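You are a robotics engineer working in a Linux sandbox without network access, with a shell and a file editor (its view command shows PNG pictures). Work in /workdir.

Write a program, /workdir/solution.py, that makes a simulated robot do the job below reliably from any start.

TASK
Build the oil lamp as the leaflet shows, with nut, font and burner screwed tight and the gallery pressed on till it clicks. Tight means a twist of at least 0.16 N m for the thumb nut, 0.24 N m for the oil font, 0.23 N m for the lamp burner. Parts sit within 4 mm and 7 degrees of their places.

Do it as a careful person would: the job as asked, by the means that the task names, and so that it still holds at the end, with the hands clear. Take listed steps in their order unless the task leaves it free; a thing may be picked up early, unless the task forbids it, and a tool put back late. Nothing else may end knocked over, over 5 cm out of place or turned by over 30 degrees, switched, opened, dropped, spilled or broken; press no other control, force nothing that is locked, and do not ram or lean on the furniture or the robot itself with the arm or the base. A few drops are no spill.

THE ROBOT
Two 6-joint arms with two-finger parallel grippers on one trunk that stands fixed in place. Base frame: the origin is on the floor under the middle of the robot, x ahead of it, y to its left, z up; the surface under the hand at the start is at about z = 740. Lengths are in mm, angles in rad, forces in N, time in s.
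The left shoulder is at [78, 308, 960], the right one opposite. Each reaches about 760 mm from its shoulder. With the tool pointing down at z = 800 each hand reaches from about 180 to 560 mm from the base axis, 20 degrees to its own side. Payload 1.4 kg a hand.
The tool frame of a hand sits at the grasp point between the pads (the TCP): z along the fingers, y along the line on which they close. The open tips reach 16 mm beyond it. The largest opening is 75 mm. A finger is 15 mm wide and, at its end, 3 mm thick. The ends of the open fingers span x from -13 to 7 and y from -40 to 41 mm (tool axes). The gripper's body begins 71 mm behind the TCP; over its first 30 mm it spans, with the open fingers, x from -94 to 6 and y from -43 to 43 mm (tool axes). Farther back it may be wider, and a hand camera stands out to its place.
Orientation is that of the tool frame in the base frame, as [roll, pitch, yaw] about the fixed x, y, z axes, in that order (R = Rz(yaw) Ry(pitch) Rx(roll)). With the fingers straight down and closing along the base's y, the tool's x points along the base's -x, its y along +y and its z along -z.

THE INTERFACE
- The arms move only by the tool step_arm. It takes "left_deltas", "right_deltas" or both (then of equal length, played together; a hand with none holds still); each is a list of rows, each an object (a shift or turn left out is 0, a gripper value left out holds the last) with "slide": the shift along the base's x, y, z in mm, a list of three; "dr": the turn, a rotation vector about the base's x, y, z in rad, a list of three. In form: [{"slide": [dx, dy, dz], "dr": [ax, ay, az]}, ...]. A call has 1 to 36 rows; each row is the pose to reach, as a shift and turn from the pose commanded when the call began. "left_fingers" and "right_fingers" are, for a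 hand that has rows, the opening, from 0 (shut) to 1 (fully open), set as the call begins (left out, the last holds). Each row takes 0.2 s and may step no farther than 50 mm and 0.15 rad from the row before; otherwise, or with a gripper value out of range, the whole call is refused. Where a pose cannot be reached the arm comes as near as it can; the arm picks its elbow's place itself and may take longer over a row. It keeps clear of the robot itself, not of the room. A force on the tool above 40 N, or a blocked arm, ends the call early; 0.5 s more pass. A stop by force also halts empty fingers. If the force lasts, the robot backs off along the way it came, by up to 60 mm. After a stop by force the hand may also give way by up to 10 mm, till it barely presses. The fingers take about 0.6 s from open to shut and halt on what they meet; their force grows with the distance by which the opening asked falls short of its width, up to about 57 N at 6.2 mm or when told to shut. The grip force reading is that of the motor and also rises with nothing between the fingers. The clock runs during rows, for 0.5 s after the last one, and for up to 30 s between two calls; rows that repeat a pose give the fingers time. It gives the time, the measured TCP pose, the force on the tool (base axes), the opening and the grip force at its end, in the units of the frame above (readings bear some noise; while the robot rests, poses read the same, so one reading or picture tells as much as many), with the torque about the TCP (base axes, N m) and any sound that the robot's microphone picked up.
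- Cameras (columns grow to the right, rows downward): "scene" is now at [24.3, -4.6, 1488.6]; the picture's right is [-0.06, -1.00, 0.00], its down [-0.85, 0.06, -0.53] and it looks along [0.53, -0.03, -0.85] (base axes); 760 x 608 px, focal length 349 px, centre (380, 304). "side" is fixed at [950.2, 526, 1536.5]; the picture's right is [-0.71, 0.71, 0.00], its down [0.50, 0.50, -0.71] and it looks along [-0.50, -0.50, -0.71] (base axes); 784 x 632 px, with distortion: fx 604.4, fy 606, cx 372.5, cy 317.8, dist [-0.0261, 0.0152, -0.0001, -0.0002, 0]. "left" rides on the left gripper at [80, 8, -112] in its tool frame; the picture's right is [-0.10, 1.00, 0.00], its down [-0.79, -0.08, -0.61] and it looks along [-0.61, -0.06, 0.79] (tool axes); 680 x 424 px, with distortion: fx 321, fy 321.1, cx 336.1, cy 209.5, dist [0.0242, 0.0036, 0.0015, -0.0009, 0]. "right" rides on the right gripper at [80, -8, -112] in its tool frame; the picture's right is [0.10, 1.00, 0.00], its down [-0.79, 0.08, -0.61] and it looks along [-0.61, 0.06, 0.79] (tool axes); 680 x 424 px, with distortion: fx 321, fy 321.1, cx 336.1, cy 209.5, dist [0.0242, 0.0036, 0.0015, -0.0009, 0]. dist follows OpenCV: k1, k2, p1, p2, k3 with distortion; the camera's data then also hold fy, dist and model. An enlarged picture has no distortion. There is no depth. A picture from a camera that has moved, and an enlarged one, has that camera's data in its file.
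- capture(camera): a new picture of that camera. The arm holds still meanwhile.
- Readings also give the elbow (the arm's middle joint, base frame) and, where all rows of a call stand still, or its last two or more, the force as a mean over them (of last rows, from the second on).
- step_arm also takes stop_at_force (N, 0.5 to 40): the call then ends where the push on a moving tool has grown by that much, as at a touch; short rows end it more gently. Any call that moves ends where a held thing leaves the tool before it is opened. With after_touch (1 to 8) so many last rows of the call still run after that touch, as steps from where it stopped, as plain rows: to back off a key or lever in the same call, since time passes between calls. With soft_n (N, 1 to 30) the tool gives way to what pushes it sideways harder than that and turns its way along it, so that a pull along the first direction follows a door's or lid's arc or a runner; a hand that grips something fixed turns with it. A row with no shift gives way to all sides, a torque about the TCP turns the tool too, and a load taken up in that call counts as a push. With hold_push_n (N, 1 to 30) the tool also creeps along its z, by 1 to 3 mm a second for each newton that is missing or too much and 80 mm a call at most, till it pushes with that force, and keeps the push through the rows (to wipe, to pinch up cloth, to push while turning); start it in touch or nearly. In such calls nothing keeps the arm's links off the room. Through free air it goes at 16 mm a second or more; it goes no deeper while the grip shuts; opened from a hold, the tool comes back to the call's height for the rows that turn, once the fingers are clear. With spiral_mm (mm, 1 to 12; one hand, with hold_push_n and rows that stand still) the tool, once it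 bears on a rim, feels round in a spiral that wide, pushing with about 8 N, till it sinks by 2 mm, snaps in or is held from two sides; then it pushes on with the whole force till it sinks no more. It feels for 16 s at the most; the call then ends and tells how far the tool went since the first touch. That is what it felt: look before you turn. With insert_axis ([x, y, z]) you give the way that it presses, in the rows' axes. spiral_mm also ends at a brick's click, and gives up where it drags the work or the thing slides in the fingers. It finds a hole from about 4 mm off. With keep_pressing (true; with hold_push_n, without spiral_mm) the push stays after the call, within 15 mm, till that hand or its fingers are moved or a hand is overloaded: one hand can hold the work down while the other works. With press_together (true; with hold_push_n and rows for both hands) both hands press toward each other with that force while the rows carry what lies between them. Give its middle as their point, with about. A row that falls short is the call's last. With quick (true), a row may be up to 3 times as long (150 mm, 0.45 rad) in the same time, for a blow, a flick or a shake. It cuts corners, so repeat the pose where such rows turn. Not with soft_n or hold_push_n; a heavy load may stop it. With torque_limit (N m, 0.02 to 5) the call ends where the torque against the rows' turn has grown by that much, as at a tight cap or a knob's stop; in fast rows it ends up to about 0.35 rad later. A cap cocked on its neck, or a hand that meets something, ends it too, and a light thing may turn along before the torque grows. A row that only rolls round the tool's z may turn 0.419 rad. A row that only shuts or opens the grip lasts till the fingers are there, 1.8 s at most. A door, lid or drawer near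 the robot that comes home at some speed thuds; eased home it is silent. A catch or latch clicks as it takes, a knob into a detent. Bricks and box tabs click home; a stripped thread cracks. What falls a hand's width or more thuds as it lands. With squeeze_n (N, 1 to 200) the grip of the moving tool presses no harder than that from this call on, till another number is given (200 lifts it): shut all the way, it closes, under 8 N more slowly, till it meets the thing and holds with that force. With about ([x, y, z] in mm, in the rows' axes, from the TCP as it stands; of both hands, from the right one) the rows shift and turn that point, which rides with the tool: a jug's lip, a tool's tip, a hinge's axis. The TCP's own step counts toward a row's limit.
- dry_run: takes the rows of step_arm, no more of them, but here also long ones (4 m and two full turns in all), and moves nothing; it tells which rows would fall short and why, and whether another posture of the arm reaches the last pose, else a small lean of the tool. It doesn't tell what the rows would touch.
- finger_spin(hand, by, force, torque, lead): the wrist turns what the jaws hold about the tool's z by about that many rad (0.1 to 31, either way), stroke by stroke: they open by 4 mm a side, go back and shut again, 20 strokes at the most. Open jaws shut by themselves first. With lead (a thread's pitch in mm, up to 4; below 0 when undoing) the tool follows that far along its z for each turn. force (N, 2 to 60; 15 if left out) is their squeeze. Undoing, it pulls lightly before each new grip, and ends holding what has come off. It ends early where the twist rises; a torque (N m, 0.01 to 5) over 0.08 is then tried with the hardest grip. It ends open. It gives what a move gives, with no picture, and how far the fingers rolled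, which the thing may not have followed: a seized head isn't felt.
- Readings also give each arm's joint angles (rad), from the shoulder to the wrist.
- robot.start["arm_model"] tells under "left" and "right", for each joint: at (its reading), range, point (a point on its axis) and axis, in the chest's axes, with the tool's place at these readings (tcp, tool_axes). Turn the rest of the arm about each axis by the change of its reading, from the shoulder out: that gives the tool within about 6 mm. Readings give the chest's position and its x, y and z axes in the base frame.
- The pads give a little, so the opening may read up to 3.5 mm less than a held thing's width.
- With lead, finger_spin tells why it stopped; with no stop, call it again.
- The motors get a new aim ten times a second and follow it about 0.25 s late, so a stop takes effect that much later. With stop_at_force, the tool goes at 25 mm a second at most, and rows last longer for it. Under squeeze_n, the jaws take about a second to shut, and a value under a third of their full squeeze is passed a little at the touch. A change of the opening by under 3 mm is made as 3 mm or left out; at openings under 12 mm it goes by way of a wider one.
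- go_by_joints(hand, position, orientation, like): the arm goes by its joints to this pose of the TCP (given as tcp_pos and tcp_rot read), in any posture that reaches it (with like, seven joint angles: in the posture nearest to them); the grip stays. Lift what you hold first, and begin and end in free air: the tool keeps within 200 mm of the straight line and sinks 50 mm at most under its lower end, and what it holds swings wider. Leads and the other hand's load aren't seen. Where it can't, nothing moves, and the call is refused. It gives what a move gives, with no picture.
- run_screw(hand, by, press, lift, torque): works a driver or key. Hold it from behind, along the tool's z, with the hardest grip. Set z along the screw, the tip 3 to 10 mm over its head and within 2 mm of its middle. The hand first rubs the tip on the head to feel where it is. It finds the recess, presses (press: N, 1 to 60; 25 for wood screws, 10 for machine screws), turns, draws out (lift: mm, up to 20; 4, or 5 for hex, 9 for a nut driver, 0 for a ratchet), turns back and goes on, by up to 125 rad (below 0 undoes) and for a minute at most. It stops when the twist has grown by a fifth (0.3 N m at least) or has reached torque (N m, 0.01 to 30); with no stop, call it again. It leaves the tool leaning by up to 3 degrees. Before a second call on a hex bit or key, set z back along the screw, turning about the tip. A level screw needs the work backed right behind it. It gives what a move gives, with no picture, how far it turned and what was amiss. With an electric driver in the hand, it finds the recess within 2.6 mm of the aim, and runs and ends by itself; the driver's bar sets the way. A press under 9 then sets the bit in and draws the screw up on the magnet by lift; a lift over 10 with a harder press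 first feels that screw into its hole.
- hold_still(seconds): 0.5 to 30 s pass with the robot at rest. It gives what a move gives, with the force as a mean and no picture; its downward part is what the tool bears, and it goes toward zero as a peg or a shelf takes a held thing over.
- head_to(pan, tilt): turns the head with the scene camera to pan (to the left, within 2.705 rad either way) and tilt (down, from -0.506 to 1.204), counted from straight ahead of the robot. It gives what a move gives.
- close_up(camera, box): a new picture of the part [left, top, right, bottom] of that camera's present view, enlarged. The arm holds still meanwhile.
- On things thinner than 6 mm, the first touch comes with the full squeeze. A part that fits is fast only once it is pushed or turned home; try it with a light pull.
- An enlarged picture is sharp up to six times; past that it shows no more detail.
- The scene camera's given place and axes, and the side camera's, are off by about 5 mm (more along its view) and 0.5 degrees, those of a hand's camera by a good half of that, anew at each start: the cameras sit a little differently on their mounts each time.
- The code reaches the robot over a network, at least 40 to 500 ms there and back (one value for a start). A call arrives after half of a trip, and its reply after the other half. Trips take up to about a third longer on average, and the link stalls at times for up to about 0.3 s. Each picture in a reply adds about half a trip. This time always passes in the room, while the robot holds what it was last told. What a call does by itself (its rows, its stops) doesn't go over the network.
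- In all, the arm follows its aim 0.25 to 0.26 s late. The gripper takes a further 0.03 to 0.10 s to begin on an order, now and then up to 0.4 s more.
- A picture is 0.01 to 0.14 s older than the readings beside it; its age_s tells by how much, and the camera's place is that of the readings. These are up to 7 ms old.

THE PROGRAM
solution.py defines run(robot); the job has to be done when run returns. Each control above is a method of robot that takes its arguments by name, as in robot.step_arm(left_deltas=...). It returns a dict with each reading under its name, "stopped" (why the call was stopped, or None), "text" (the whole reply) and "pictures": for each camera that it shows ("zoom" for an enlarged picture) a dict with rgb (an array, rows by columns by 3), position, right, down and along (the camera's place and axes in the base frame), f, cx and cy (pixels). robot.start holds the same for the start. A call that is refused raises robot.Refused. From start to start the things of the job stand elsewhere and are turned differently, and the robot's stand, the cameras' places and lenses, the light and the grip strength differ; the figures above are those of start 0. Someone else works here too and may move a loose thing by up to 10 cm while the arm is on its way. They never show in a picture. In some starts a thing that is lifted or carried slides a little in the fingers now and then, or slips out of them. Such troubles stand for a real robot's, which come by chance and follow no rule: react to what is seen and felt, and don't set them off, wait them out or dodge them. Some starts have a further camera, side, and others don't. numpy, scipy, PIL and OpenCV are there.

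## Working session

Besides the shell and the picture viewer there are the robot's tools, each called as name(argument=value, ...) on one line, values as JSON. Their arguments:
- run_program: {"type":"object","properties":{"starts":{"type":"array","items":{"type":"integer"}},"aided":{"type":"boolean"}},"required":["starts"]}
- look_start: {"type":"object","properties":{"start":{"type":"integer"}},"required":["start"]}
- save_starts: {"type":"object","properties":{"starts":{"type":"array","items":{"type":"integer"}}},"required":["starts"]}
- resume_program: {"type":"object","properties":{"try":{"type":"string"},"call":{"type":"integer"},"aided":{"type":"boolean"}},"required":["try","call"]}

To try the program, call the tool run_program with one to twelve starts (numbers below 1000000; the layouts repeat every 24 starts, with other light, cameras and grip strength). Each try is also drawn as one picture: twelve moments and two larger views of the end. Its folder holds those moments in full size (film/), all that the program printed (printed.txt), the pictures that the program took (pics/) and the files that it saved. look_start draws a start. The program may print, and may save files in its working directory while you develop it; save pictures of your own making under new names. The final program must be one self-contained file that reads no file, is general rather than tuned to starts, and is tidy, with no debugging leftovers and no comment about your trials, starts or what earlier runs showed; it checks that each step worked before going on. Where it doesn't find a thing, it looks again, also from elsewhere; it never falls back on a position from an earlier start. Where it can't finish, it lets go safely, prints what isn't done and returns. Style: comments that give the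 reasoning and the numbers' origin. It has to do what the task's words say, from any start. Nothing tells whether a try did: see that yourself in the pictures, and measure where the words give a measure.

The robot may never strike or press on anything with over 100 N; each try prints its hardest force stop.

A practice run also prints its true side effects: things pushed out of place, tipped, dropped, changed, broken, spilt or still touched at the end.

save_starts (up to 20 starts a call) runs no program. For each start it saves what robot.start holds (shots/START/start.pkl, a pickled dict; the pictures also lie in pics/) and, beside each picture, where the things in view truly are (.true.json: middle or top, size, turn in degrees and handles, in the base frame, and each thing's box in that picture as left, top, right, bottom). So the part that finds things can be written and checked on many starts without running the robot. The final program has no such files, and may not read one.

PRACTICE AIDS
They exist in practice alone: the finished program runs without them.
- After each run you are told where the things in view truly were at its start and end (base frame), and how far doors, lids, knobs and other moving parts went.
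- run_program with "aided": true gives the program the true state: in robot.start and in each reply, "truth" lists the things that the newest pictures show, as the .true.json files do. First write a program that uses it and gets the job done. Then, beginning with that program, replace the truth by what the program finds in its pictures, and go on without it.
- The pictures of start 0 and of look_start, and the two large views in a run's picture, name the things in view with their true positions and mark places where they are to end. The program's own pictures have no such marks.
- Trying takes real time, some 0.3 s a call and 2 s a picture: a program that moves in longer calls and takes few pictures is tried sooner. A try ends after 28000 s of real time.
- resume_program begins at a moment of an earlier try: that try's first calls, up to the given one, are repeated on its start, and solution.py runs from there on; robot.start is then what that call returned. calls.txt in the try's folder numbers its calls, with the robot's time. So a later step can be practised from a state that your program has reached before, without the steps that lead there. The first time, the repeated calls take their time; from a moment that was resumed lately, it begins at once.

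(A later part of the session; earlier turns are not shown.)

```bash
cd /workdir; cat src/7_rig.py src/8_scout.py
```

```text
# ---------------------------------------------------------------------------- moving and looking

FRICTION_LAG = 0.003        # rad by which a joint stops short of its command


def stated_pose(reply, hand):
    return pose(Rotation.from_euler('xyz', reply[hand + '_tcp_rot']).as_matrix(), reply[hand + '_tcp_pos'])


def between(A, B, steps):
    """The poses of a straight move from A to B, without A."""
    return [nudge(A, difference(B, A) * (k + 1) / steps) for k in range(steps)]


def steps_for(A, B, mm, rad):
    x = difference(B, A)
    return int(max(norm(x[3:]) / mm, norm(x[:3]) / rad)) + 1


class Rig:
    """The robot's controls, in terms of true poses."""

    def __init__(self, robot):
        self.robot = robot
        self.lens = {camera: View.of(camera, robot.start['pictures'][camera]) for camera in ('scene', *SIDE)}
        self.command = {hand: stated_pose(robot.start, hand) for hand in SIDE}
        self.world = World({hand: inv(self.command[hand]) @ self.lens[hand].stated for hand in SIDE})
        self.table = None
        self.bias = {hand: np.zeros(6) for hand in SIDE}
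        self.calibrated, self.clicked = set(), False
        self.note(robot.start)

    def note(self, reply):
        self.reply = reply
        for hand in SIDE:
            self.world.move_arm(hand, inverse(hand, stated_pose(reply, hand)))
            self.world.width[hand] = reply[hand + '_grip_width']

    def call(self, control, **arguments):
        try:
            reply = getattr(self.robot, control)(**arguments)
        except self.robot.Refused as refusal:
            raise Trouble(f'{control} was refused: {refusal}') from refusal
        self.clicked |= any('heard' in line and ('snap' in line or 'click' in line)
                            for line in reply.get('text', '').splitlines())
        if 'left_tcp_pos' in reply:
            self.note(reply)
        return reply

    def held(self, hand):
        return next(iter(self.world.borne_by(hand)), None)

    def balls(self, hand, opening=None):
        load = [part_balls(name, self.world.local[name]) for name in self.world.borne_by(hand)]
        return np.vstack(load + [hand_balls(self.world, hand, opening or self.world.width[hand])])

    def space(self, hand, skip=()):
        return Space(self.world, self.table, hand, skip)

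    def take_over(self, hand):
        """Rows count from the robot's last command, which isn't known after a stop. A move by
        the joints to where the hand is makes it known again."""
        self.command[hand] = stated_pose(self.reply, hand)
        self.bias[hand] = np.zeros(6)
        self.call('go_by_joints', hand=hand, position=list(self.reply[hand + '_tcp_pos']),
                  orientation=list(self.reply[hand + '_tcp_rot']), like=list(self.reply[hand + '_joint angles']))

    def send(self, hand, poses, opening=None, **options):
        """Commands tool poses as the robot reads them."""
        rows = []
        for A, B in zip([self.command[hand], *poses], poses):
            rows += between(A, B, steps_for(A, B, 49, 0.148))
        if opening is not None:
            options[hand + '_fingers'] = float(np.clip(opening / 75, 0, 1))
        for first in range(0, len(rows), 36):
            chunk = rows[first:first + 36]
            deltas = [difference(T, self.command[hand]).tolist() for T in chunk]
            reply = self.call('step_arm', **{hand + '_deltas': [{'dr': x[:3], 'slide': x[3:]} for x in deltas]},
                              **options)
            self.command[hand] = chunk[-1]
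            stop = reply['stopped'] or ('it was out of reach' if 'out of reach' in reply['text'] else None)
            if stop:
                self.take_over(hand)
                if 'left the tool' in stop and self.held(hand):
                    self.world.forget(self.held(hand))
                raise Trouble(f'the {hand} arm stopped: {stop}')

    def aim(self, hand, q, before, push, point):
        """The command that brings the soft joints to q, against friction and the load's weight,
        and makes a point of the tool push down with so many N."""
        torques = joint_torques(hand, q, [0, 0, -push], point) - self.world.load_torques(hand, q)
        lag = FRICTION_LAG * np.clip((q - before) / 0.0008, -1, 1)
        return (q + self.bias[hand] + lag + torques / STIFFNESS).clip(LOWEST + 0.01, HIGHEST - 0.01)

    def follow(self, hand, path, push=0.0, point=TIPS, **options):
        """Leads the joints through some readings, one a row."""
        steps = zip(path, [self.world.q[hand], *path], np.broadcast_to(push, len(path)))
        self.send(hand, [forward(hand, self.aim(hand, *step, point)) for step in steps], **options)

    def sweep(self, hand, postures, pace=50, **options):
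        """Straight joint moves that ease in and out, at up to pace mm a row."""
        path = []
        for a, b in zip([self.world.q[hand], *postures], postures):
            tools = forward(hand, np.linspace(a, b, 9))
            count = sum(max(norm(x[3:]) / pace, norm(x[:3]) / 0.15) for x in map(difference, tools[1:], tools))
            t = np.linspace(0, 1, int(1.3 * count) + 2)[1:, None]
            path += list(a + (b - a) * (t + 3 * t ** 2 - 2 * t ** 3) / 2)
        self.follow(hand, path, **options)

    def way(self, hand, start, goals, opening=None, margin=24):
        """The postures that lead round all obstacles to a goal, or to the first of some that the
        hand can get to."""
        space, balls = self.space(hand), self.balls(hand, opening)
        for goal in np.atleast_2d(goals)[:30:5]:
            for share in (1, 0.35):
                path = space.route(start, goal, balls, share * margin)
                if path is not None:
                    return path
        raise Trouble(f'the {hand} arm finds no way')

    def travel(self, hand, goals, opening=None, margin=24):
        """Goes that way; with a load, at half the pace. If need be, an idle arm makes room."""
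        other = OTHER[hand]
        try:
            path = self.way(hand, self.world.q[hand], goals, opening, margin)
        except Trouble:
            if self.parked(other) or self.held(other):
                raise
            self.sweep(other, self.way(other, self.world.q[other], PARKED))
            path = self.way(hand, self.world.q[hand], goals, opening, margin)
        self.sweep(hand, path, 25 if self.held(hand) else 50, opening=opening)

    def hop(self, hand, T, height):
        """Lifts a heavy load, carries it and sets it down at the tool pose T, all in one call: the
        arm gives by up to 100 mm under it, and at rest the robot takes that for being blocked."""
        world, part = self.world, PARTS[self.held(hand)]
        stops = [self.reading_for(hand, U) for U in (up(height) @ world.pose(hand), up(height) @ T, T)]
        postures = np.array([world.q[hand], stops[0], *self.way(hand, *stops[:2], margin=45), stops[2]])
        lengths = norm(np.diff(postures, axis=0) * SWING)
        lengths[[0, -1]] = lengths.sum() / 6        # up and down, it goes slowly
        along = np.r_[0, np.cumsum(lengths)] / lengths.sum()
        path = np.transpose([np.interp(np.arange(-2, 31) / 27, along, column) for column in postures.T])
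        resting = np.r_[0.7, 0.4, 0.15, np.zeros(26), 0.15, 0.4, 0.7, 1]     # the table's share of the weight
        self.follow(hand, path, 9.81 * part.kg * resting, apply(world.local[self.held(hand)], part.mass_centre))

    def park(self, hand):
        if not self.parked(hand):
            self.travel(hand, PARKED)

    def parked(self, hand):
        return np.abs(self.world.q[hand] - PARKED).max() < 0.05

    def reading_for(self, hand, T):
        q = self.world.reading_for(hand, T)
        if not in_range(q, 0.01):
            raise Trouble(f'the {hand} arm falls short')
        return q

    def glide(self, hand, T, pace=15, **options):
        """Moves the tool straight to a true pose, at so many mm a row."""
        A, B = forward(hand, self.world.q[hand]), forward(hand, self.reading_for(hand, T))
        self.follow(hand, inverse(hand, np.array(between(A, B, steps_for(A, B, pace, 0.08)))), **options)

    def settle(self, hand, T, point, within, tries=6):
        """Brings a point of the tool to where it is in the pose T. Each call ends a few mrad
        off at random, so it tries again, and learns what the misses have in common."""
        for _ in range(tries):
            miss = norm((apply(T, point) - apply(self.world.pose(hand), point)) * [1, 1, 0.6])
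            if miss < within:
                return
            goal = self.reading_for(hand, T)
            self.glide(hand, T, pace=4)
            gain = 0.5 if miss < 4 else 0.25
            self.bias[hand] = (self.bias[hand] + gain * (goal - self.world.q[hand])).clip(-0.025, 0.025)

    def fingers(self, hand, opening, squeeze=200):
        """Opens or shuts the grip where the hand is, and ends any push of the arm."""
        self.follow(hand, [self.world.q[hand]] * 3, opening=opening, squeeze_n=squeeze)

    def back_off(self, hand):
        """Draws an empty hand away from what it is near, along the freest of some lines."""
        tool = self.world.pose(hand)
        back, top = -tool[:3, 2], EYE[2, :3]
        ways = unit(np.array([back + 0.3 * top, back, top, back * [1, 1, 0] + 0.1 * top, tool[:3, 0]]))
        steps = np.array([4, 9, 15, 22, 30, 40, 50])
        readings = self.space(hand).readings(shift(steps[:, None, None] * ways) @ tool)
        gaps = self.space(hand).clearance(readings, self.balls(hand), 12)
        merit = np.where(in_range(readings), gaps + 4 * gaps.clip(None, 2), -20).sum(0) - np.arange(len(ways))
        best = merit.argmax()
        reached = steps[np.cumprod(in_range(readings[:, best])) > 0]
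        if len(reached):
            self.glide(hand, shift(reached[-1] * ways[best]) @ tool)

    def picture(self, camera, point=None, radius=None):
        """The camera's whole view, or so many mm round a point enlarged."""
        if point is None:
            view = View.of(camera, self.call('capture', camera=camera)['pictures'][camera])
        else:
            lens = self.lens[camera]
            X = apply(inv(self.world.eye(lens)), point)
            half = lens.size * np.clip(radius * lens.f[0] / max(X[2], 1) / lens.size[1], 1 / 12, 1 / 2)
            middle = lens.project(X).clip(half, lens.size - half)
            box = np.r_[middle - half, middle + half].tolist()
            view = View.of(camera, self.call('close_up', camera=camera, box=box)['pictures']['zoom'])
        if camera in SIDE:
            self.world.move_arm(camera, inverse(camera, view.stated @ inv(self.world.mount[camera])))
        return view

    def look(self, camera, point=None, radius=None):
        return self.world.observe(self.picture(camera, point, radius))


# ---------------------------------------------------------------------------- keeping track

class Scout:
    """Finds the things, and keeps checking that they are where they should be."""

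    def __init__(self, rig):
        self.rig, self.world = rig, rig.world
        self.doubted = set()        # they seem gone, but are kept clear of till the next survey
        self.barren = []            # (name, point) that this survey has examined in vain

    def begin(self):
        rig = self.rig
        for hand in SIDE:
            rig.take_over(hand)
            rig.sweep(hand, [PARKED], opening=75)
        rig.call('head_to', pan=0.0, tilt=1.0)
        whole = rig.lens['scene'] = rig.picture('scene')
        rig.table = Table(whole)
        find(self.world, rig.table, [whole], ['leaflet'], least=0.3)
        for radius in (210, 185, 240):
            if self.lost():
                find(self.world, rig.table, self.tiles(radius), self.lost())

    def lost(self):
        return [name for name in PARTS if name not in self.world.local and name != 'leaflet']

    def tiles(self, radius=210):
        """The table top in eight enlarged pictures, which overlap."""
        table = self.rig.table
        xy = grid([-0.5, 0.5], [-0.75, -0.25, 0.25, 0.75]) * table.half
        return [self.rig.picture('scene', point, radius) for point in apply(table.T, joined(xy, 20))]

    def close_look(self, camera, name):
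        return self.rig.look(camera, self.world.middle(name), PARTS[name].reach + 40)

    def calibrate(self, hand):
        """Learns an arm's errors by viewing the known things from seven unlike postures. Till then
        the hand may be 40 mm from where it is read, so it stays high."""
        rig, world = self.rig, self.world
        points = np.array([world.middle(name) for name in world.local if name != 'leaflet'])
        space = rig.space(hand)
        postures = np.vstack([space.viewpoints(point, [300, 380], [0.7, 1.0, 1.3], 80)[0]
                              for point in points[np.argsort(distance(hand, points))[:10:2]]])
        X = moved(np.linalg.inv(forward(hand, postures) @ world.mount[hand]), joined(points, 0))[..., :3]
        counts = (rig.lens[hand].inside(X, 30) & (X[..., 1] < 0) & (norm(X) < 550)).sum(1)
        postures = postures[np.argsort(-counts)[:max((counts >= 5).sum(), 40)]]
        novelty, good = np.full(len(postures), 9.0), 0
        for _ in range(14):
            posture = postures[novelty.argmax()]
            novelty = np.minimum(novelty, norm(postures - posture))
            rig.travel(hand, posture, margin=70)
            good += fitting(world.observe(rig.picture(hand), least=4)) >= 4
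            if good == 7:
                return rig.park(hand)
        raise Trouble(f'the {hand} camera does not show the things')

    def check(self, camera, name=None, close=False):
        """Takes a picture to see that all is in its place. The thing that is wanted must show in
        it, or else in an enlarged one. At other things that seem gone, the head looks closely."""
        shares = self.close_look(camera, name) if close else self.rig.look(camera)
        if name and shares.get(name, 0) < SEEN:
            self.world.jostle(name, 1.5)
            if self.close_look(camera, name).get(name, 0) < SEEN:
                self.doubted.add(name)
                raise Trouble(f'the {name} is not where it should be')
        for other in self.world.borne_by(None):
            if other not in ('leaflet', name) and shares.get(other, 1) < 0.3:
                self.world.stray(other, 2)
                if self.close_look('scene', other).get(other, 1) < 0.4:
                    self.doubted.add(other)
                    raise Trouble(f'the {other} is no longer where it was')

    def survey(self):
        """Checks all that is on the table, and looks for what is gone: with the head, then on
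        the lamp, then with the hands from other sides."""
        rig, world = self.rig, self.world
        for hand in SIDE:
            rig.park(hand)
        tiles = self.tiles()
        loose = [name for name in world.borne_by(None) if name != 'leaflet']
        for name in loose:
            world.jostle(name, 2)
        results = [world.observe(tile) for tile in tiles]
        for name in loose:
            share = max([shares[name] for shares in results if name in shares], default=1)
            if share < SEEN or name in self.doubted:
                if name == 'base':
                    self.find_lamp(tiles)
                else:
                    world.forget(name)
        self.doubted.clear()
        self.barren = []
        self.seek(tiles, list(PARTS))
        for name in self.lost():
            self.hunt(name)

    def seek(self, views, names, **where):
        """Examines the likeliest places of lost things in some pictures, then the next likeliest."""
        for _ in range(3):
            wanted = [name for name in self.lost() if name in names]
            found = find(self.world, self.rig.table, views, wanted, fallen=True, barren=self.barren, **where)
            if all([not PARTS[name].seat or self.examine(name, self.world.middle(name)) for name in found]):
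                break

    def find_lamp(self, tiles):
        """Finds the base anew, and takes along what is on it."""
        world = self.world
        before, stack = world.pose('base'), {name: world.local[name] for name in world.borne_by('base')}
        for name in [*stack, 'base']:
            world.forget(name)
        now = world.pose('base') if find(world, self.rig.table, tiles, ['base'], least=0.35) else before
        quarters = round((yaw_of(before) - yaw_of(now)) / (np.pi / 2))
        world.put('base', now @ spin(quarters * np.pi / 2), turn=0.03, side=3)
        for name, T in stack.items():
            world.put(name, world.pose('base') @ T, 'base', turn=0.1, side=0.5, axial=1)

    def view_from(self, hand, point, distances, elevations, dislike=lambda sights: 0):
        """Brings a hand's camera to see a point past the known things, if it can. dislike weighs
        the directions from the point to the camera."""
        rig, world = self.rig, self.world
        rig.park(OTHER[hand])
        postures, choices = rig.space(hand).viewpoints(point, distances, elevations, 30)
        if len(postures):
            eyes = (forward(hand, postures) @ world.mount[hand])[:, :3, 3] - point
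            screens = [piece for name in world.local
                       for piece in placed(PARTS[name].pieces, shift(-point) @ world.pose(name))]
            cost = (0.1 * norm(postures - world.q[hand]) + 0.2 * np.abs(choices[:, 3])
                    - 2 * unhidden(eyes, screens) + dislike(unit(eyes)))
            rig.travel(hand, postures[np.argsort(cost)], 75)
        return len(postures) > 0

    def peer(self, point, radius, elevations, dislike=lambda sights: 0):
        """A Search in a close picture of a point, taken by the nearer hand."""
        rig = self.rig
        for hand in sorted(SIDE, key=lambda hand: distance(hand, point)):
            if self.view_from(hand, point, [260, 330, 400], elevations, dislike):
                rig.look(hand)
                return Search(self.world, rig.table, rig.picture(hand, point, radius))
        return Search(self.world, rig.table, rig.picture('scene', point, radius))

    def examine(self, name, point):
        """Finds out how a part that may have fallen lies near a point, and tells if it is there.
        Many poses look alike from one side, so the likeliest are checked from another, some 37
        degrees off the part's axis: there it shows which end is which."""
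        part = PARTS[name]
        self.world.forget(name)
        first = self.peer(point, part.reach + 50, [0.5, 0.7])
        guesses = first.guesses(name, point, 30)[:12]
        if guesses:
            T, ray = guesses[0][1], unit(first.eye[:3, 3] - point)
            second = self.peer(apply(T, part.middle), part.reach + 50, [0.5, 0.75, 1.0, 1.25], lambda sights:
                               np.abs(np.abs(sights @ T[:3, 2]) - 0.8) + 4 * (sights @ ray - 0.6).clip(0))
            fits = [(before, *second.confirm(name, T, floor, ray)) for before, T, floor in guesses]
            # Both qualities add up to 1.6 or more for a part in plain view. A chance fit to straight
            # lines can come near that, but it floats in the air.
            totals = [before + quality - 0.35 * (not self.propped(name, T)) for before, quality, T in fits]
            if max(totals) > 1.3:
                second.enter(name, fits[np.argmax(totals)][2])
                self.world.observe(second.view, [name])
                return True
        self.barren.append((name, point))
        return False

    def propped(self, name, T):
        """Tells if a part can stay in a pose: at rest on the table, or against another thing."""
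        world, part = self.world, PARTS[name]
        resting = (abs(T[2, 3] - part.lying(T[:3, :3])[2, 3]) < 4 and self.rig.table.margin(T[:2, 3]) > -10
                   and abs(part.resting_tilt(tilt_of(T)) - tilt_of(T)) < 0.15)
        return resting or any(part_gaps(PARTS[other], world.pose(other), part_balls(name, T), 9) < 5
                              for other in world.local if other != 'leaflet')

    def hunt(self, name):
        """Looks for a thing that the head doesn't see lying on the table. It may have slid onto the
        lamp, be caught on something near where it was last, or be hidden from the head."""
        rig, world, part = self.rig, self.world, PARTS[name]
        last, perches = world.last_seen.get(name), []
        if last is not None and part.seat and 'base' in world.local:
            point = world.on_axis((part.seat + world.lamp_top()) / 2)
            for hand in SIDE:
                if norm((last - point)[:2]) < 100 and self.view_from(hand, point, [330, 400], [0.3, 0.5]):
                    rig.look(hand)
                    if self.find_on_lamp(name, rig.picture(hand, point, 120)):
                        return
            perches = [*map(world.on_axis, np.arange(world.lamp_top(), 0, -100)),
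                       *map(world.middle, world.borne_by(None))]
        for point in sorted(perches, key=lambda point: norm((point - last)[:2])):
            if norm((point - last)[:2]) < 150:
                for hand in SIDE:
                    rig.park(hand)
                guesses = Search(world, rig.table, rig.picture('scene', point, 120)).guesses(name, point, 75)
                if guesses and guesses[0][0] > SEEN and self.examine(name, apply(guesses[0][1], part.middle)):
                    return
        points = joined(rig.table.points(250, 110), TABLE)
        for point in points[np.argsort(norm(points - (points.mean(0) if last is None else last)))]:
            for hand in SIDE:
                if self.view_from(hand, point, [330, 400], [0.9, 1.3], lambda sights: -2 * SIDE[hand] * sights[:, 1]):
                    view = rig.picture(hand)
                    world.observe(view)
                    self.seek([view], [name], near=point, within=220)
                    if name in world.local:
                        return

    def find_on_lamp(self, name, view):
        """Looks for a part all along the lamp's axis."""
        world, part = self.world, PARTS[name]
        world.forget(name)
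        lamp, eye = world.pose('base'), world.eye(view)
        screens = [piece for pieces in world.screens(view).values() for piece in pieces]
        coarse = view.coarse(part, norm(lamp[:3, 3] - eye[:3, 3]))
        fits = [best_shift(coarse, eye, part.body, lamp @ up(z), np.array([lamp[:3, 2], eye[:3, 0]]), [9, 9],
                           others=screens) for z in np.arange(part.seat, world.lamp_top() + 10, 15)]
        # Lower than its seat, it is the outline of a part that is on already.
        if self.try_out(name, 'base', fits, view) and world.local[name][2, 3] > part.seat - 4:
            return True
        world.forget(name)
        return False

    def try_out(self, name, parent, fits, view):
        """Starts from the best three of some (score, pose) in turn, till the part fits the view."""
        for _, T in sorted(fits, key=lambda fit: -fit[0])[:3]:
            self.world.put(name, T, parent, tilt=0.08, turn=0.1, side=2.5, axial=2.5)
            if self.world.observe(view, [name]).get(name, 0) > SEEN + 0.1:
                return True
        return False

    def check_hold(self, hand):
        """Sees how a part lies in the fingers now: it may have slid, or swung between the pads."""
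        rig, world = self.rig, self.world
        name = rig.held(hand)
        part = PARTS[name]
        world.loosen(name, tilt=0.03, turn=0.03, side=1.5, axial=3)
        view = rig.picture(hand, world.middle(name), part.reach + 35)
        if world.observe(view).get(name, 0) > SEEN + 0.1:
            return
        before, tool, eye = world.pose(name), world.pose(hand), world.eye(view)
        pads, coarse = tool @ shift([0, 0, 8]), view.coarse(part, norm(world.middle(name) - eye[:3, 3]))
        fits = [best_shift(coarse, eye, part.pieces, pads @ pose(ry(swing)) @ inv(pads) @ before,
                           tool[:3, [0, 2]].T, [30, 30], others=world.screens(view)[hand])
                for swing in np.arange(-0.8, 0.8, part.turn_step / 2)]
        if not self.try_out(name, hand, fits, view):
            world.put(name, before, hand, tilt=0.05, turn=0.05, side=2, axial=3)
            if world.observe(view).get(name, 0) < SEEN - 0.1:
                raise Trouble(f'the {name} is not to be seen in the fingers')
```

```bash
cd /workdir; cat src/9_planner.py
```

```text
# ---------------------------------------------------------------------------- choosing how

SPINS = np.arange(32) * np.pi / 16
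LIFT = 30       # mm over the table at which a part is taken up or brought down
OVER = 14       # mm over the lamp's top at which a part comes in

# A hold is the tool's pose in the part's frame. A Goal lists poses for the part, with their
# values, from which the tool must be able to rise so far.
Goal = namedtuple('Goal', 'poses values rise')
Plan = namedtuple('Plan', 'merit hand grip hold rise tools')


def despun(hold):
    """The parts are round, so a hold is as good from any side. This is the one from azimuth 0."""
    return spin(-azimuth_of(hold)) @ hold


def trim_gaps(part, holds, width):
    """From the shut fingers to a part's spokes or knob."""
    if not part.trim:
        return np.full(holds.shape[:-2], 9.0)
    finger = FINGER_BALLS + [0, width / 2, 0, 0]
    return part_gaps(part, EYE, moved(holds, np.vstack([finger, finger * [1, -1, 1, 1]])), 9, part.trim)


class Planner:
    """Chooses hands, grips and places. It leaves out the other arm, which can make way."""

    def __init__(self, rig):
        self.rig, self.world = rig, rig.world
        self.lane = None        # from where the base stands to where it is to go
        self.failures, self.rng = 0, np.random.default_rng(0)
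        self.failed_picks = []  # the tool's poses

    def whim(self, shape):
        """Chance added to the merits, so that a way that has failed isn't taken again and again."""
        return self.rng.normal(0, min(self.failures, 3), shape)

    def loose(self):
        return [name for name in self.world.borne_by(None) if PARTS[name].seat]

    def picks(self, hand, name, skip):
        """For each grip of a part: the best hold at each lean, their merits, and the rise."""
        world, part = self.world, PARTS[name]
        T, space = world.pose(name), self.rig.space(hand, [OTHER[hand], *skip])
        upright = tilt_of(T) < 0.3
        # A fallen part may have its grip so low that only the fingers' very ends get there.
        grips = part.grips[:1] if upright else part.grips + [Grip(part.grips[0].height, part.grips[0].width, 12.5)]
        tilts = np.arange(-28, 65, 6) * DEG if upright else np.arange(-180, 180, 6) * DEG
        for rank, grip in enumerate(grips):
            holds = grip.tool(EYE, np.arctan2(T[2, 1], T[2, 0]) + SPINS, tilts[:, None])
            tools = T @ holds
            rise = max(45, apply(T, part.skin[:, :3])[:, 2].max() - apply(T, [0, 0, grip.height])[2] + 35)
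            if world.parent[name] == 'base':
                rise = max(rise, world.lamp_top(name) + OVER - world.local[name][2, 3])
            slope = np.abs(tools[..., 2, 1])
            usable = (slope < 0.25) & (tools[..., 2, 2] < -0.3) & (trim_gaps(part, holds, grip.width) > 3)
            merits = np.full(usable.shape, -np.inf)
            merits[usable] = space.merit(tools[usable], hand_balls(world, hand, grip.opening), (0, 12, rise / 2, rise))
            # At a lean of 26 degrees the wrist is midway in its range, on the table and the lamp.
            merits -= 20 * slope + 2 * bool(rank) + upright * 0.1 * np.abs(tilts[:, None] / DEG - 26)
            merits += self.whim(merits.shape)
            for failed in self.failed_picks:        # anything within 20 mm and 26 degrees of it comes last
                alike = (tools[..., :3, :3] * failed[:3, :3]).sum((-2, -1)) > 1 + 2 * np.cos(26 * DEG)
                merits -= 60 * (alike & (norm(tools[..., :3, 3] - failed[:3, 3]) < 20))
            best = np.arange(len(tilts)), merits.argmax(1)
            good = np.isfinite(merits[best])
            if good.any():
                yield grip, holds[best][good], merits[best][good], rise

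    def put(self, hand, name, holds, merits, opening, goal, skip=()):
        """The best pair of a hold and a goal's pose: its merit, the hold's number, and the pose.
        Room is worth 6 at the most, so pairs of low value need not be tried."""
        space, balls = self.rig.space(hand, [OTHER[hand], name, *skip]), hand_balls(self.world, hand, opening)
        tools = goal.poses @ despun(holds)[:, None]
        values = merits[:, None] + goal.values + self.whim(len(goal.values))
        pairs = np.argwhere(tools[..., 2, 2] < -0.2)
        pairs = pairs[in_range(space.readings(tools[tuple(pairs.T)]))]
        pairs = pairs[np.argsort(-values[tuple(pairs.T)])]
        best = -np.inf, None, None
        for first in range(0, len(pairs), 200):
            chunk = tuple(pairs[first:first + 200].T)
            if values[chunk][0] + 6 < best[0]:
                break
            total = values[chunk] + space.merit(tools[chunk], balls, np.linspace(0, goal.rise, 4))
            k = total.argmax()
            if total[k] > best[0]:
                best = total[k], chunk[0][k], goal.poses[chunk[1][k]]
        return best

    def plan(self, name, goal_for, skip=()):
        """The best way to take a part so that it can be put at its goal, or None."""
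        plans = []
        for hand in SIDE:
            goal = goal_for(hand, name)
            for grip, holds, merits, rise in self.picks(hand, name, skip):
                merit, k, T = self.put(hand, name, holds, merits, grip.opening, goal, skip)
                if T is not None:
                    tools = [up(np.linspace(0, rise, 4)) @ self.world.pose(name) @ holds[k],
                             up(np.linspace(0, goal.rise, 4)) @ T @ despun(holds[k])]
                    plans.append(Plan(merit, hand, grip, holds[k], rise, np.vstack(tools)))
        return max(plans, key=lambda plan: plan.merit, default=None)

    def place_for(self, hand, goal_for):
        """Where to put a part as it truly lies in the fingers."""
        name = self.rig.held(hand)
        T = self.put(hand, name, inv(self.world.local[name])[None], np.zeros(1),
                     min(75, self.world.width[hand] + 16), goal_for(hand, name))[2]
        if T is None:
            raise Trouble(f'the {name} cannot be put down as it is held')
        return T

    def blocker(self, name, goal_for):
        """The loose part that is most in the way of moving another, if any is."""
        others = [other for other in self.loose() if other != name]
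        plan = self.plan(name, goal_for, others)
        if plan is None:
            return None
        balls = hand_balls(self.world, plan.hand, plan.grip.opening)

        def gap(other):
            space = self.rig.space(plan.hand, {OTHER[plan.hand], *PARTS} - {other})
            return space.clearance(space.readings(plan.tools), balls, 50, True).min()

        return min(others, key=gap, default=None)

    def on_lamp(self, hand, name):
        """Low on the rod there may be no room for the hand; from there the part can slide down."""
        part = PARTS[name]
        drops, spins = grid(np.arange(0, 81 if part.seat < 110 else 1, 8), SPINS).T
        return Goal(self.world.pose('base') @ up(part.rest + drops) @ spin(spins), -0.05 * drops,
                    self.world.lamp_top(name) + OVER - part.rest)

    def on_site(self, hand, name):
        return Goal(pose(rz(SPINS), [*self.lane[1], TABLE]), 0 * SPINS, LIFT)

    def on_table(self, hand, name):
        """A free spot. Best the part is set down upright; else so that it falls upright, or
        onto its side with its foot away from the arm, from where the next grip gets it up. One
        that can't lie on its side may have to be let go a little over the table, where the hand
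        has room to turn it farther."""
        part = PARTS[name]
        spots, values = self.free_spots(hand, name)
        tilts = np.arange(-174, 181, 6) * DEG
        rests = np.array([[part.resting_tilt(abs(wrap(tilt + d)), 5) for d in (0, -0.1, 0.1)] for tilt in tilts])
        left = np.minimum(rests, np.pi - rests).max(1) if part.reversible else rests.max(1)
        choices = grid(range(len(spots)), range(len(tilts)), range(0, 32, 2), [0, 20, 40]).astype(int)
        righting = (left == 0) & (np.abs(np.sin(tilts)) > 0.7)
        k, j, side, height = choices[(choices[:, 3] == 0) | righting[choices[:, 1]]].T
        away = -np.sin(tilts[j]) * np.cos(SPINS[side] - heading(hand, spots[k]))
        fall = 8 * np.abs(np.abs(tilts) - rests[:, 0])[j] + 50 * (height > 0) + 0.2 * height
        return Goal(up(height) @ part.lying(rz(SPINS[side]) @ ry(tilts[j]), spots[k]),
                    values[k] - 30 * left[j] - fall + 3 * away, LIFT)

    def off_lane(self, xy, lane):
        """The distance from the way that the base's plate sweeps; its corners are 92 mm out."""
        start, end = lane
        share = ((xy - start) @ (end - start) / max(norm(end - start), 1) ** 2).clip(0, 1)
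        return norm(xy - start - np.multiply.outer(share, end - start)) - PARTS['base'].radius

    def free_spots(self, hand, name):
        """A few spots with room for a part and the fingers, well within reach, with their values."""
        world, part = self.world, PARTS[name]
        xy = self.rig.table.points(20, 40 + part.reach)
        room = np.min([part_gaps(PARTS[other], world.pose(other), joined(joined(xy, TABLE + 10), 0)[:, None], 130)
                       for other in world.local if other != name], 0)
        if self.lane is not None:
            room = np.minimum(room, self.off_lane(xy, self.lane) - 15)
        room -= part.radius if abs(world.pose(name)[2, 2]) > 0.95 else 1.3 * part.reach
        values = (0.15 * room.clip(None, 50) - 0.006 * norm(xy - world.middle(name)[:2])
                  - 0.04 * (np.abs(distance(hand, xy) - 410) - 60).clip(0) - 50 * (room < 10))
        chosen = []
        for k in np.argsort(-values):
            if len(chosen) < 5 and all(norm(xy[k] - xy[j]) > 60 for j in chosen):
                chosen.append(k)
        return xy[chosen], values[chosen] - values.max()

    def in_lane(self, lane):
        return [name for name in self.world.borne_by(None) if name not in ('base', 'leaflet')
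                and self.off_lane(self.world.middle(name)[:2], lane) < PARTS[name].radius + 8]

    def choose_site(self):
        """Each arm must reach the finished lamp's top and have room to watch it. They do so best 410
        to 450 mm from their shoulders, and hardly beyond 490. Each thing to be moved costs 1."""
        world = self.world
        start = world.pose('base')[:2, 3]

        def cost(xy):
            near, far = sorted(distance(hand, xy) for hand in SIDE)
            awkward = 0.04 * (max(far - 450, 0) + max(410 - near, 0)) + 0.2 * max(far - 490, 0)
            if norm(xy - start) < 1:
                return awkward
            if self.rig.table.margin(xy) < 100 or 'block' in self.in_lane((xy, xy)):
                return np.inf
            return awkward + 1.5 + len(self.in_lane((start, xy))) + 0.002 * norm(xy - start)

        site = min([start, *grid(np.arange(340.0, 481, 10), np.arange(-120.0, 121, 10))], key=cost)
        self.lane = np.array([start, site])

    def strokes(self, name):
        """The hand and the lean that can turn a part farthest at a go, and the azimuths of that arc."""
        world, grip = self.world, PARTS[name].grips[0]
        options = []
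        for hand in SIDE:
            space, balls = self.rig.space(hand, [OTHER[hand], name]), hand_balls(world, hand, grip.opening)
            azimuths = heading(hand, world.middle(name)) + np.arange(2, -2, -0.1)
            for tilt in np.arange(0, 50, 5) * DEG:
                tools = grip.tool(world.pose(name), azimuths, tilt)
                free = space.room(np.array([tools, up(25) @ tools]), balls) > 0
                ends = np.flatnonzero(np.diff(np.r_[0, free, 0])).reshape(-1, 2)
                options += [(0.1 * (last - first) - 2 * tilt + self.whim(()) / 5, hand, tilt, azimuths[first:last])
                            for first, last in ends]
        if not options:
            raise Trouble(f'no hand can turn the {name}')
        return max(options, key=lambda option: option[0])[1:]

    def watch_postures(self, hand, point, tool):
        """For the idle hand, to see a point from the side while the other goes down to a pose;
        the best first. Across the worker's line of sight it shows what the worker cannot tell."""
        space = self.rig.space(hand)
        space.make_way(self.world.reading_for(OTHER[hand], tool))
        postures, choices = space.viewpoints(point, [270, 320, 380, 440], [0.2, 0.35, 0.5], 30)
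        azimuth, far, elevation, roll = choices.T
        cost = (np.abs(np.abs(wrap(azimuth - azimuth_of(tool))) - 1.3) + np.abs(far - 330) / 400 + elevation
                + 0.1 * np.abs(roll) + 0.1 * norm(postures - self.world.q[hand])
                + (0.4 - SIDE[hand] * np.sin(azimuth)).clip(0))        # on its own side, it is out of the way
        return postures[np.argsort(cost + self.whim(len(cost)) / 10)]
```

```bash
cd /workdir; cat src/a_job.py
```

```text
# ---------------------------------------------------------------------------- the job

PITCH = 1.25        # mm a turn, measured on the nut
SEATED = 0.12       # N m over the running friction, which wavers by 0.08: the part has met its seat
SLIPPING = 10       # steps of 0.1 rad on the seat; the twist grows by 0.025 to 0.14 N m in each


class Job:
    def __init__(self, robot):
        self.rig = Rig(robot)
        self.world = self.rig.world
        self.scout, self.planner = Scout(self.rig), Planner(self.rig)
        self.done = []
        self.felt = []      # the torques that were read while the latest part was turned

    # ------------------------------------------------------------------------ taking and leaving

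    def take(self, name, goal_for, depth=0):
        """Grips a part so that it can be put at its goal, and gives the hand. Where that can't be
        done at once, it first moves what is in the way, or sets the part down more handily."""
        world, planner = self.world, self.planner
        for _ in range(5):
            if name not in world.local:
                raise Trouble(f'the {name} is not to be found')
            plan = planner.plan(name, goal_for)
            if plan is None and PARTS[name].reversible and tilt_of(world.pose(name)) > 1:
                world.turn_over(name)
                plan = planner.plan(name, goal_for)
            if plan is not None:
                planner.failed_picks.append(world.pose(name) @ plan.hold)
                self.pick(name, plan)
                planner.failed_picks.pop()
                return plan.hand
            blocker = planner.blocker(name, goal_for) if depth < 3 else None
            if blocker is None and goal_for != planner.on_lamp:
                break
            self.move_aside(blocker or name, depth + 1)
        raise Trouble(f'no hand can get at the {name}')

    def fetch(self, name, goal_for, depth=0):
        """Takes a part and lifts it clear, from the table or off the lamp."""
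        hand = self.take(name, goal_for, depth)
        self.lift(hand)
        self.scout.check_hold(hand)
        return hand

    def lift(self, hand):
        """Raises a held part clear of what it may lie on: the table, the plate or the lamp."""
        world, name = self.world, self.rig.held(hand)
        lowest = apply(world.on_lamp(name), PARTS[name].skin[:, :3])[:, 2].min()
        out = norm(apply(world.on_lamp(name), PARTS[name].middle)[:2])
        rise = world.lamp_top() + OVER - lowest
        if out > PARTS['base'].radius:
            rise = LIFT - lowest
        elif out > 30:
            rise = min(rise, LIFT)
        if rise > 0:
            tools = up(np.linspace(rise, 0, 6)) @ world.pose(hand)
            self.rig.glide(hand, tools[in_range(self.rig.space(hand).readings(tools)).argmax()], pace=8)

    def move_aside(self, name, depth=0):
        self.set_down(self.fetch(name, self.planner.on_table, depth), self.planner.on_table)

    def pick(self, name, plan):
        rig, world, hand, grip = self.rig, self.world, plan.hand, plan.grip

        def aim(height):
            return up(height) @ world.pose(name) @ plan.hold

        rig.park(OTHER[hand])
        rig.travel(hand, rig.reading_for(hand, aim(plan.rise)), grip.opening)
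        world.jostle(name, 4)
        self.scout.check(hand, name)
        rig.settle(hand, aim(plan.rise), grip.point, 3, tries=2)
        rig.glide(hand, aim(12))
        world.jostle(name, 1)
        self.scout.check(hand, name, close=True)
        self.grasp(hand, name, grip, aim(0))
        # Shutting centres the part between the pads.
        tool, T = world.pose(hand), world.pose(name)
        aside = (apply(T @ plan.hold, grip.point) - tool[:3, 3]) @ tool[:3, 1]
        world.put(name, shift(-aside * tool[:3, 1]) @ T, hand, tilt=0.04, turn=0.03)

    def grasp(self, hand, name, grip, tool):
        self.rig.settle(hand, tool, grip.point, 0.9)
        self.rig.fingers(hand, 0, PARTS[name].squeeze)
        if self.rig.reply[hand + '_grasp_force'] < 0.7 * min(PARTS[name].squeeze, 30):      # still shutting
            self.rig.call('hold_still', seconds=1)
        # The pads give, so the opening reads up to 3.5 mm less than the width.
        if not -5 < self.world.width[hand] - grip.width < 3:
            raise Trouble(f'the fingers did not close on the {name}')

    def release(self, hand):
        """Takes the arm's push off before the fingers open, so that it doesn't spring."""
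        self.rig.follow(hand, [self.world.q[hand]] * 2)
        self.rig.fingers(hand, self.world.width[hand] + 17)

    def holding_at(self, hand, T):
        """The tool's pose that brings the held part to T."""
        return T @ despun(inv(self.world.local[self.rig.held(hand)]))

    def set_down(self, hand, goal_for, blind=False):
        rig, world, name = self.rig, self.world, self.rig.held(hand)
        part, T = PARTS[name], self.planner.place_for(hand, goal_for)
        if name == 'base':
            rig.hop(hand, self.holding_at(hand, T), LIFT)
        else:
            rig.travel(hand, rig.reading_for(hand, self.holding_at(hand, up(LIFT) @ T)))
            if not blind:
                self.scout.check(hand)
                self.scout.check_hold(hand)
            rig.settle(hand, self.holding_at(hand, up(6) @ T), world.local[name][:3, 3], 2, tries=3)
            rig.glide(hand, self.holding_at(hand, up(-1.5) @ T), pace=2)
        upright = tilt_of(T) < 0.01
        now = level(world.pose(name)) if upright else world.pose(name)
        world.put(name, part.lying(now[:3, :3], apply(now, part.mass_centre)[:2]))
        self.release(hand)
        world.jostle(name, 2.5)
        rig.back_off(hand)
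        if upright and not blind:
            self.scout.check(hand, name)
        else:
            world.forget(name)
            self.scout.survey()

    # ------------------------------------------------------------------------ putting on

    def watch(self, hand, height, tool):
        """Has the idle hand look at a height of the lamp, clear of the other's way to a pose."""
        self.rig.travel(OTHER[hand], self.planner.watch_postures(OTHER[hand], self.world.on_axis(height), tool), 75)
        self.world.jostle('base', 1.5)
        self.scout.check(OTHER[hand])

    def look_twice(self, hand, name, height):
        """Views a height of the lamp with both hands' cameras. The part must show in one, and so
        must the lamp."""
        radius = 45 + 0.8 * PARTS[name].radius
        results = [self.rig.look(camera, self.world.on_axis(height), radius) for camera in (OTHER[hand], hand)]
        shown = {key for shares in results for key, share in shares.items() if share > SEEN}
        if name not in shown or not (shown - {name}) & {'base', *self.world.borne_by('base')}:
            raise Trouble(f'the {name} and the lamp are not where they should be')

    def bring_near(self, hand, tool):
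        """Carries a part low over the table up to the lamp, so that it can't fall far on the way."""
        rig, world, name = self.rig, self.world, self.rig.held(hand)
        way = (world.middle(name) - world.on_axis(0)) * [1, 1, 0]
        beside = PARTS['base'].radius + PARTS[name].radius + 30
        if norm(way) > beside + 60:
            foot = (tool @ world.local[name])[2, 3] - TABLE
            space = rig.space(hand)
            postures = space.readings(shift(beside * unit(way)) @ up(np.array([40, 70, 110]) - foot) @ tool)
            free = in_range(postures) & (space.clearance(postures, rig.balls(hand), 20) >= 20)
            if free.any():
                rig.travel(hand, postures[free.argmax()])

    def put_on(self, hand, name):
        rig, world, part = self.rig, self.world, PARTS[name]
        goal = inv(world.pose('base')) @ self.planner.place_for(hand, self.planner.on_lamp)
        top, lowest = world.lamp_top(), goal[2, 3]

        def at(height):
            return self.holding_at(hand, world.pose('base') @ up(height) @ spin(yaw_of(goal)))

        def line_up(height, within):
            self.look_twice(hand, name, height + 5)
            rig.settle(hand, at(height), world.local[name][:3, 3], within)

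        self.bring_near(hand, at(top))
        self.scout.check('scene')
        rig.travel(hand, rig.reading_for(hand, at(top + OVER)))
        self.watch(hand, part.mouth, at(lowest))
        self.scout.check_hold(hand)
        if top > part.mouth + 5:        # it has to pass over what stands in the middle
            line_up(top + 4, 1.5)
        else:
            self.look_twice(hand, name, top + 10)
        rig.glide(hand, at(part.mouth + 5), pace=8)
        # The arm is soft, so 6 mm down is only a light touch if the part has missed.
        for _ in range(6):
            line_up(part.mouth + 2, 0.6)
            rig.glide(hand, at(part.mouth - 6), pace=2)
            world.loosen(name, tilt=0.02, side=0.5, axial=1.5)
            world.jostle('base', 0.5)
            self.look_twice(hand, name, part.mouth)
            place = world.on_lamp(name)[:3, 3]
            if place[2] < part.mouth - 2 and norm(place[:2]) < 2.5 + 0.03 * part.radius:
                break
            rig.glide(hand, up(part.mouth + 5 - place[2]) @ world.pose(hand), pace=4)
            world.loosen(name, tilt=0.02, side=0.5, axial=1)
        else:
            raise Trouble(f'the {name} does not go on')
        self.lower(hand, name, at, lowest)
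        world.put(name, world.pose('base') @ up(part.rest) @ spin(yaw_of(world.on_lamp(name))), 'base',
                  tilt=0.02, turn=0.05, side=0.5, axial=2.5)
        if part.twist:      # a first stroke catches the thread, so that it stands fast
            self.felt = []
            self.turn(hand, name, 1.55)
        self.release(hand)
        rig.back_off(hand)
        self.inspect(hand, name)

    def lower(self, hand, name, at, lowest):
        """Leads a part down in short legs. Where it catches, as on the end of the rod's thread,
        it is wiggled under a light push, more widely each time."""
        rig, world = self.rig, self.world
        angles = np.linspace(0, np.pi, 19)[1:]
        petals = np.sin(3 * angles)[:, None] * rz(angles)[..., 0]
        height, width = world.on_lamp(name)[2, 3], 2
        while height > lowest + 4 and width < 6:
            goal = max(height - 20, lowest - 3)
            rig.glide(hand, at(goal), pace=5)
            height = world.on_lamp(name)[2, 3]
            if height > goal + 7:
                rig.follow(hand, [rig.reading_for(hand, tool) for tool in shift(width * petals) @ at(height - 3)])
                width += 1
        rig.glide(hand, at(lowest - 3), pace=2)

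    def inspect(self, hand, name):
        """Sees from the side where a part that has been let go is on the lamp."""
        rig, world, part = self.rig, self.world, PARTS[name]
        world.jostle('base', 1)
        view = rig.picture(OTHER[hand], world.middle(name), 70 + 0.5 * part.radius)
        shares = [world.observe(view), self.scout.close_look(hand, name)]
        if max(share.get(name, 0) for share in shares) < SEEN:
            height = (part.seat + world.lamp_top()) / 2
            self.watch(hand, height, world.pose(hand))
            if not self.scout.find_on_lamp(name, rig.picture(OTHER[hand], world.on_axis(height), 120)):
                raise Trouble(f'the {name} is not on the lamp')
        # Glass shows its height poorly, and nothing can lie below its seat.
        world.local[name] = up(max(0, part.seat - 2 - world.local[name][2, 3])) @ world.local[name]

    def sits(self, name, height):
        """The task allows 4 mm and 7 degrees; sight is good to about 1 mm and 1.5 degrees."""
        if self.world.parent.get(name) != 'base':
            return False
        # The chimney's height shows poorly, but if it isn't home it stands 14 mm up on the rim.
        T, slack = self.world.on_lamp(name), 8 if PARTS[name].glass else 3
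        return T[2, 3] < height + slack and norm(T[:2, 3]) < 3 and tilt_of(T) < 5.5 * DEG

    # ------------------------------------------------------------------------ screwing and pressing

    def twist(self):
        """The latest torque less the friction of joints and thread. That shows in the first 30
        readings, or 9 rad, as the shortest thread runs free for 19."""
        return self.felt[-1] - np.median(self.felt[:30]) if self.felt else 0

    def turn(self, hand, name, most=4.0):
        """Turns the gripped part clockwise as far as the hand has room, and tells if it got tight.
        Two readings must be 40 % over the twist that is asked; if the fingers slip, the mean of
        five must reach it. A push of 4 N catches the thread and keeps the base from turning."""
        rig, world, part = self.rig, self.world, PARTS[name]
        lamp, space = world.pose('base'), rig.space(hand, [name])
        start = inv(lamp) @ world.pose(hand)
        angles = np.arange(0.1, most, 0.1)
        tools = lamp @ up(-PITCH * angles / (2 * np.pi)) @ spin(-angles) @ start
        free = space.room(np.array([tools, up(25) @ tools]), hand_balls(world, hand, world.width[hand] + 8)) > 0
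        free[:2] = True
        path = [world.reading_for(hand, tool) for tool in tools[np.cumprod(free) > 0]]
        twists, tight = [], False
        while path and len(twists) < SLIPPING and not tight:
            rows = 1 if self.twist() > SEATED else 3
            rig.follow(hand, path[:rows], 4, part.grips[0].point)
            path = path[rows:]
            self.felt.append(rig.reply[hand + '_ft_torque'][2])
            twists = [*twists, self.twist()] if self.twist() > SEATED else []
            tight = (len(twists) > 1 and min(twists[-2:]) > 1.4 * part.twist
                     or len(twists) == SLIPPING and np.mean(twists[-5:]) > part.twist)
        angle = (azimuth_of(start) - azimuth_of(inv(lamp) @ world.pose(hand)) + 0.5) % (2 * np.pi) - 0.5
        sunk = np.clip(world.local[name][2, 3] - part.seat, 0, PITCH * max(angle, 0) / (2 * np.pi))
        world.put(name, world.pose(name) @ up(-sunk) @ spin(-angle), 'base', tilt=0.005, turn=0.12, side=0.3, axial=0.7)
        return tight

    def screw(self, name):
        """Runs a part down stroke by stroke till it is tight."""
        rig, world, part = self.rig, self.world, PARTS[name]
        grip = part.grips[0]
        hand, tilt, azimuths = self.planner.strokes(name)
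        clear = 17 if part.trim else 3      # the open fingers have to pass over the burner's knob

        def aim(azimuth, height=0):
            return up(height) @ grip.tool(world.pose(name), azimuth, tilt)

        def start():
            return azimuths[np.argmax(trim_gaps(part, inv(world.pose(name)) @ aim(azimuths), grip.width) > 5)]

        rig.park(OTHER[hand])
        rig.travel(hand, rig.reading_for(hand, aim(start(), 25)), grip.opening)
        for _ in range(30):
            world.jostle('base', 1.5)
            self.scout.check(hand, name)
            azimuth = start()
            rig.glide(hand, aim(azimuth, clear))
            self.grasp(hand, name, grip, aim(azimuth))
            tight = self.turn(hand, name)
            self.release(hand)
            if tight:
                break
            now = azimuths.mean() + wrap(azimuth_of(world.pose(hand)) - azimuths.mean())
            rig.glide(hand, aim(now, clear))
            arc = np.linspace(now, start(), int(abs(start() - now) / 0.13) + 2)[1:]
            rig.follow(hand, [rig.reading_for(hand, tool) for tool in aim(arc, clear)])
        else:
            raise Trouble(f'the {name} does not get tight')
        rig.back_off(hand)
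        self.watch(hand, part.seat, world.pose(hand))
        world.loosen(name, axial=2)
        self.inspect(hand, name)
        if not self.sits(name, part.seat):
            raise Trouble(f'the {name} jams short of its seat')

    def press(self, name):
        """Presses the gallery home with both fingertips on its floor, either side of the wick.
        A grip on its wall would slide before it clicks."""
        rig, world = self.rig, self.world
        azimuths, tilts = grid(SPINS, np.array([25, 30, 35, 40]) * DEG).T
        R = lean(azimuths, tilts)
        # The tips are set so far ahead that the leaning fingers are midway between the walls.
        holds = pose(R, [0, 0, 8] + rz(azimuths)[..., 0] * (tilts[:, None] - 0.6) * 17 - R @ TIPS)
        merits = {hand: rig.space(hand, [OTHER[hand], name, 'wick', 'burner'])
                  .merit(world.pose(name) @ holds, hand_balls(world, hand, 23), (0, 34)) - 15 * tilts
                  + self.planner.whim(len(holds)) / 3 for hand in SIDE}
        hand = max(SIDE, key=lambda hand: merits[hand].max())

        def at(height):
            return world.pose(name) @ up(height) @ holds[merits[hand].argmax()]

        rig.park(OTHER[hand])
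        rig.travel(hand, rig.reading_for(hand, at(34)), 23)
        self.watch(hand, PARTS[name].mouth, at(0))
        self.look_twice(hand, name, PARTS[name].mouth)
        rig.settle(hand, at(20), TIPS, 0.8)
        rig.glide(hand, at(-3), pace=4)
        touching, force = world.q[hand], 0
        while force < 32 and not rig.clicked:       # the shoulder's motor gives no more
            rig.follow(hand, [touching] * 4, push=force + np.arange(1, 5))
            force += 4
        rig.follow(hand, [touching] * 8, push=np.linspace(force, 0, 8))
        rig.glide(hand, at(32), pace=8)
        self.inspect(hand, name)
        if not rig.clicked:
            raise Trouble(f'the {name} does not click')

    # ------------------------------------------------------------------------ step by step

    def prepare(self):
        """Learns the arms' errors and brings the base to its site."""
        world, planner = self.world, self.planner
        for hand in SIDE:
            if hand not in self.rig.calibrated:
                self.scout.calibrate(hand)
                self.rig.calibrated.add(hand)
        if self.scout.lost():
            self.scout.survey()
        if 'base' not in world.local:
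            raise Trouble('the base is not to be found')

    def site_base(self):
        planner = self.planner
        planner.choose_site()
        if norm(planner.lane[1] - planner.lane[0]) > 1:
            for name in planner.in_lane(planner.lane):
                if PARTS[name].seat:
                    self.move_aside(name)
            self.set_down(self.take('base', planner.on_site), planner.on_site)
        planner.lane = np.array([self.world.pose('base')[:2, 3]] * 2)

    def add(self, name):
        part = PARTS[name]
        if not self.sits(name, part.rest):
            self.rig.clicked = False
            self.scout.check('scene')
            self.put_on(self.fetch(name, self.planner.on_lamp), name)
            if not self.sits(name, part.rest):
                raise Trouble(f'the {name} does not sit right')
        if part.twist:
            self.screw(name)
        if name == 'gallery' and not self.rig.clicked:
            self.press(name)

    def free_hands(self):
        """Sets down what the hands hold, and draws them clear."""
        rig = self.rig
        for hand in SIDE:
            if rig.held(hand) == 'base':
                self.set_down(hand, self.planner.on_site, blind=True)
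            elif rig.held(hand):
                self.lift(hand)
                self.set_down(hand, self.planner.on_table, blind=True)
            elif not rig.parked(hand):
                self.release(hand)
                rig.back_off(hand)

    def attempt(self, step, *arguments):
        """Does a step. After any trouble it frees the hands, looks over the table and tries again.
        It is a trouble too if a step asks for a thing that is lost, or finds no fit to choose from."""
        self.planner.failed_picks = []
        for self.planner.failures in range(8):
            try:
                if self.planner.failures and self.rig.table:
                    self.free_hands()
                    self.scout.survey()
                step(*arguments)
                return True
            except (Trouble, LookupError, ValueError, cv2.error) as trouble:
                print(f'Trouble: {trouble}.')
        return False

    def build(self):
        if self.attempt(self.prepare) and self.attempt(self.site_base):
            for name in ORDER:
                if not self.attempt(self.add, name):
                    break
                self.done.append(name)
                print(f'The {name} is on.')

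    def finish(self):
        """Draws the hands clear, and sees with the head that the uppermost parts are still there."""
        rig, world = self.rig, self.world
        self.free_hands()
        for hand in SIDE:
            rig.park(hand)
        if self.done:
            world.jostle('base', 2)
            shares = rig.look('scene', world.on_axis(world.lamp_top() / 2), 170)
            self.done[-3:] = [name for name in self.done[-3:] if shares.get(name, 1) > 0.2]


def run(robot):
    job = Job(robot)
    if job.attempt(job.scout.begin):
        job.build()
        job.attempt(job.finish)
    left = [name for name in ORDER if name not in job.done]
    print('Not done: ' + ', '.join(left) + '.' if left else 'The lamp is built.')
```

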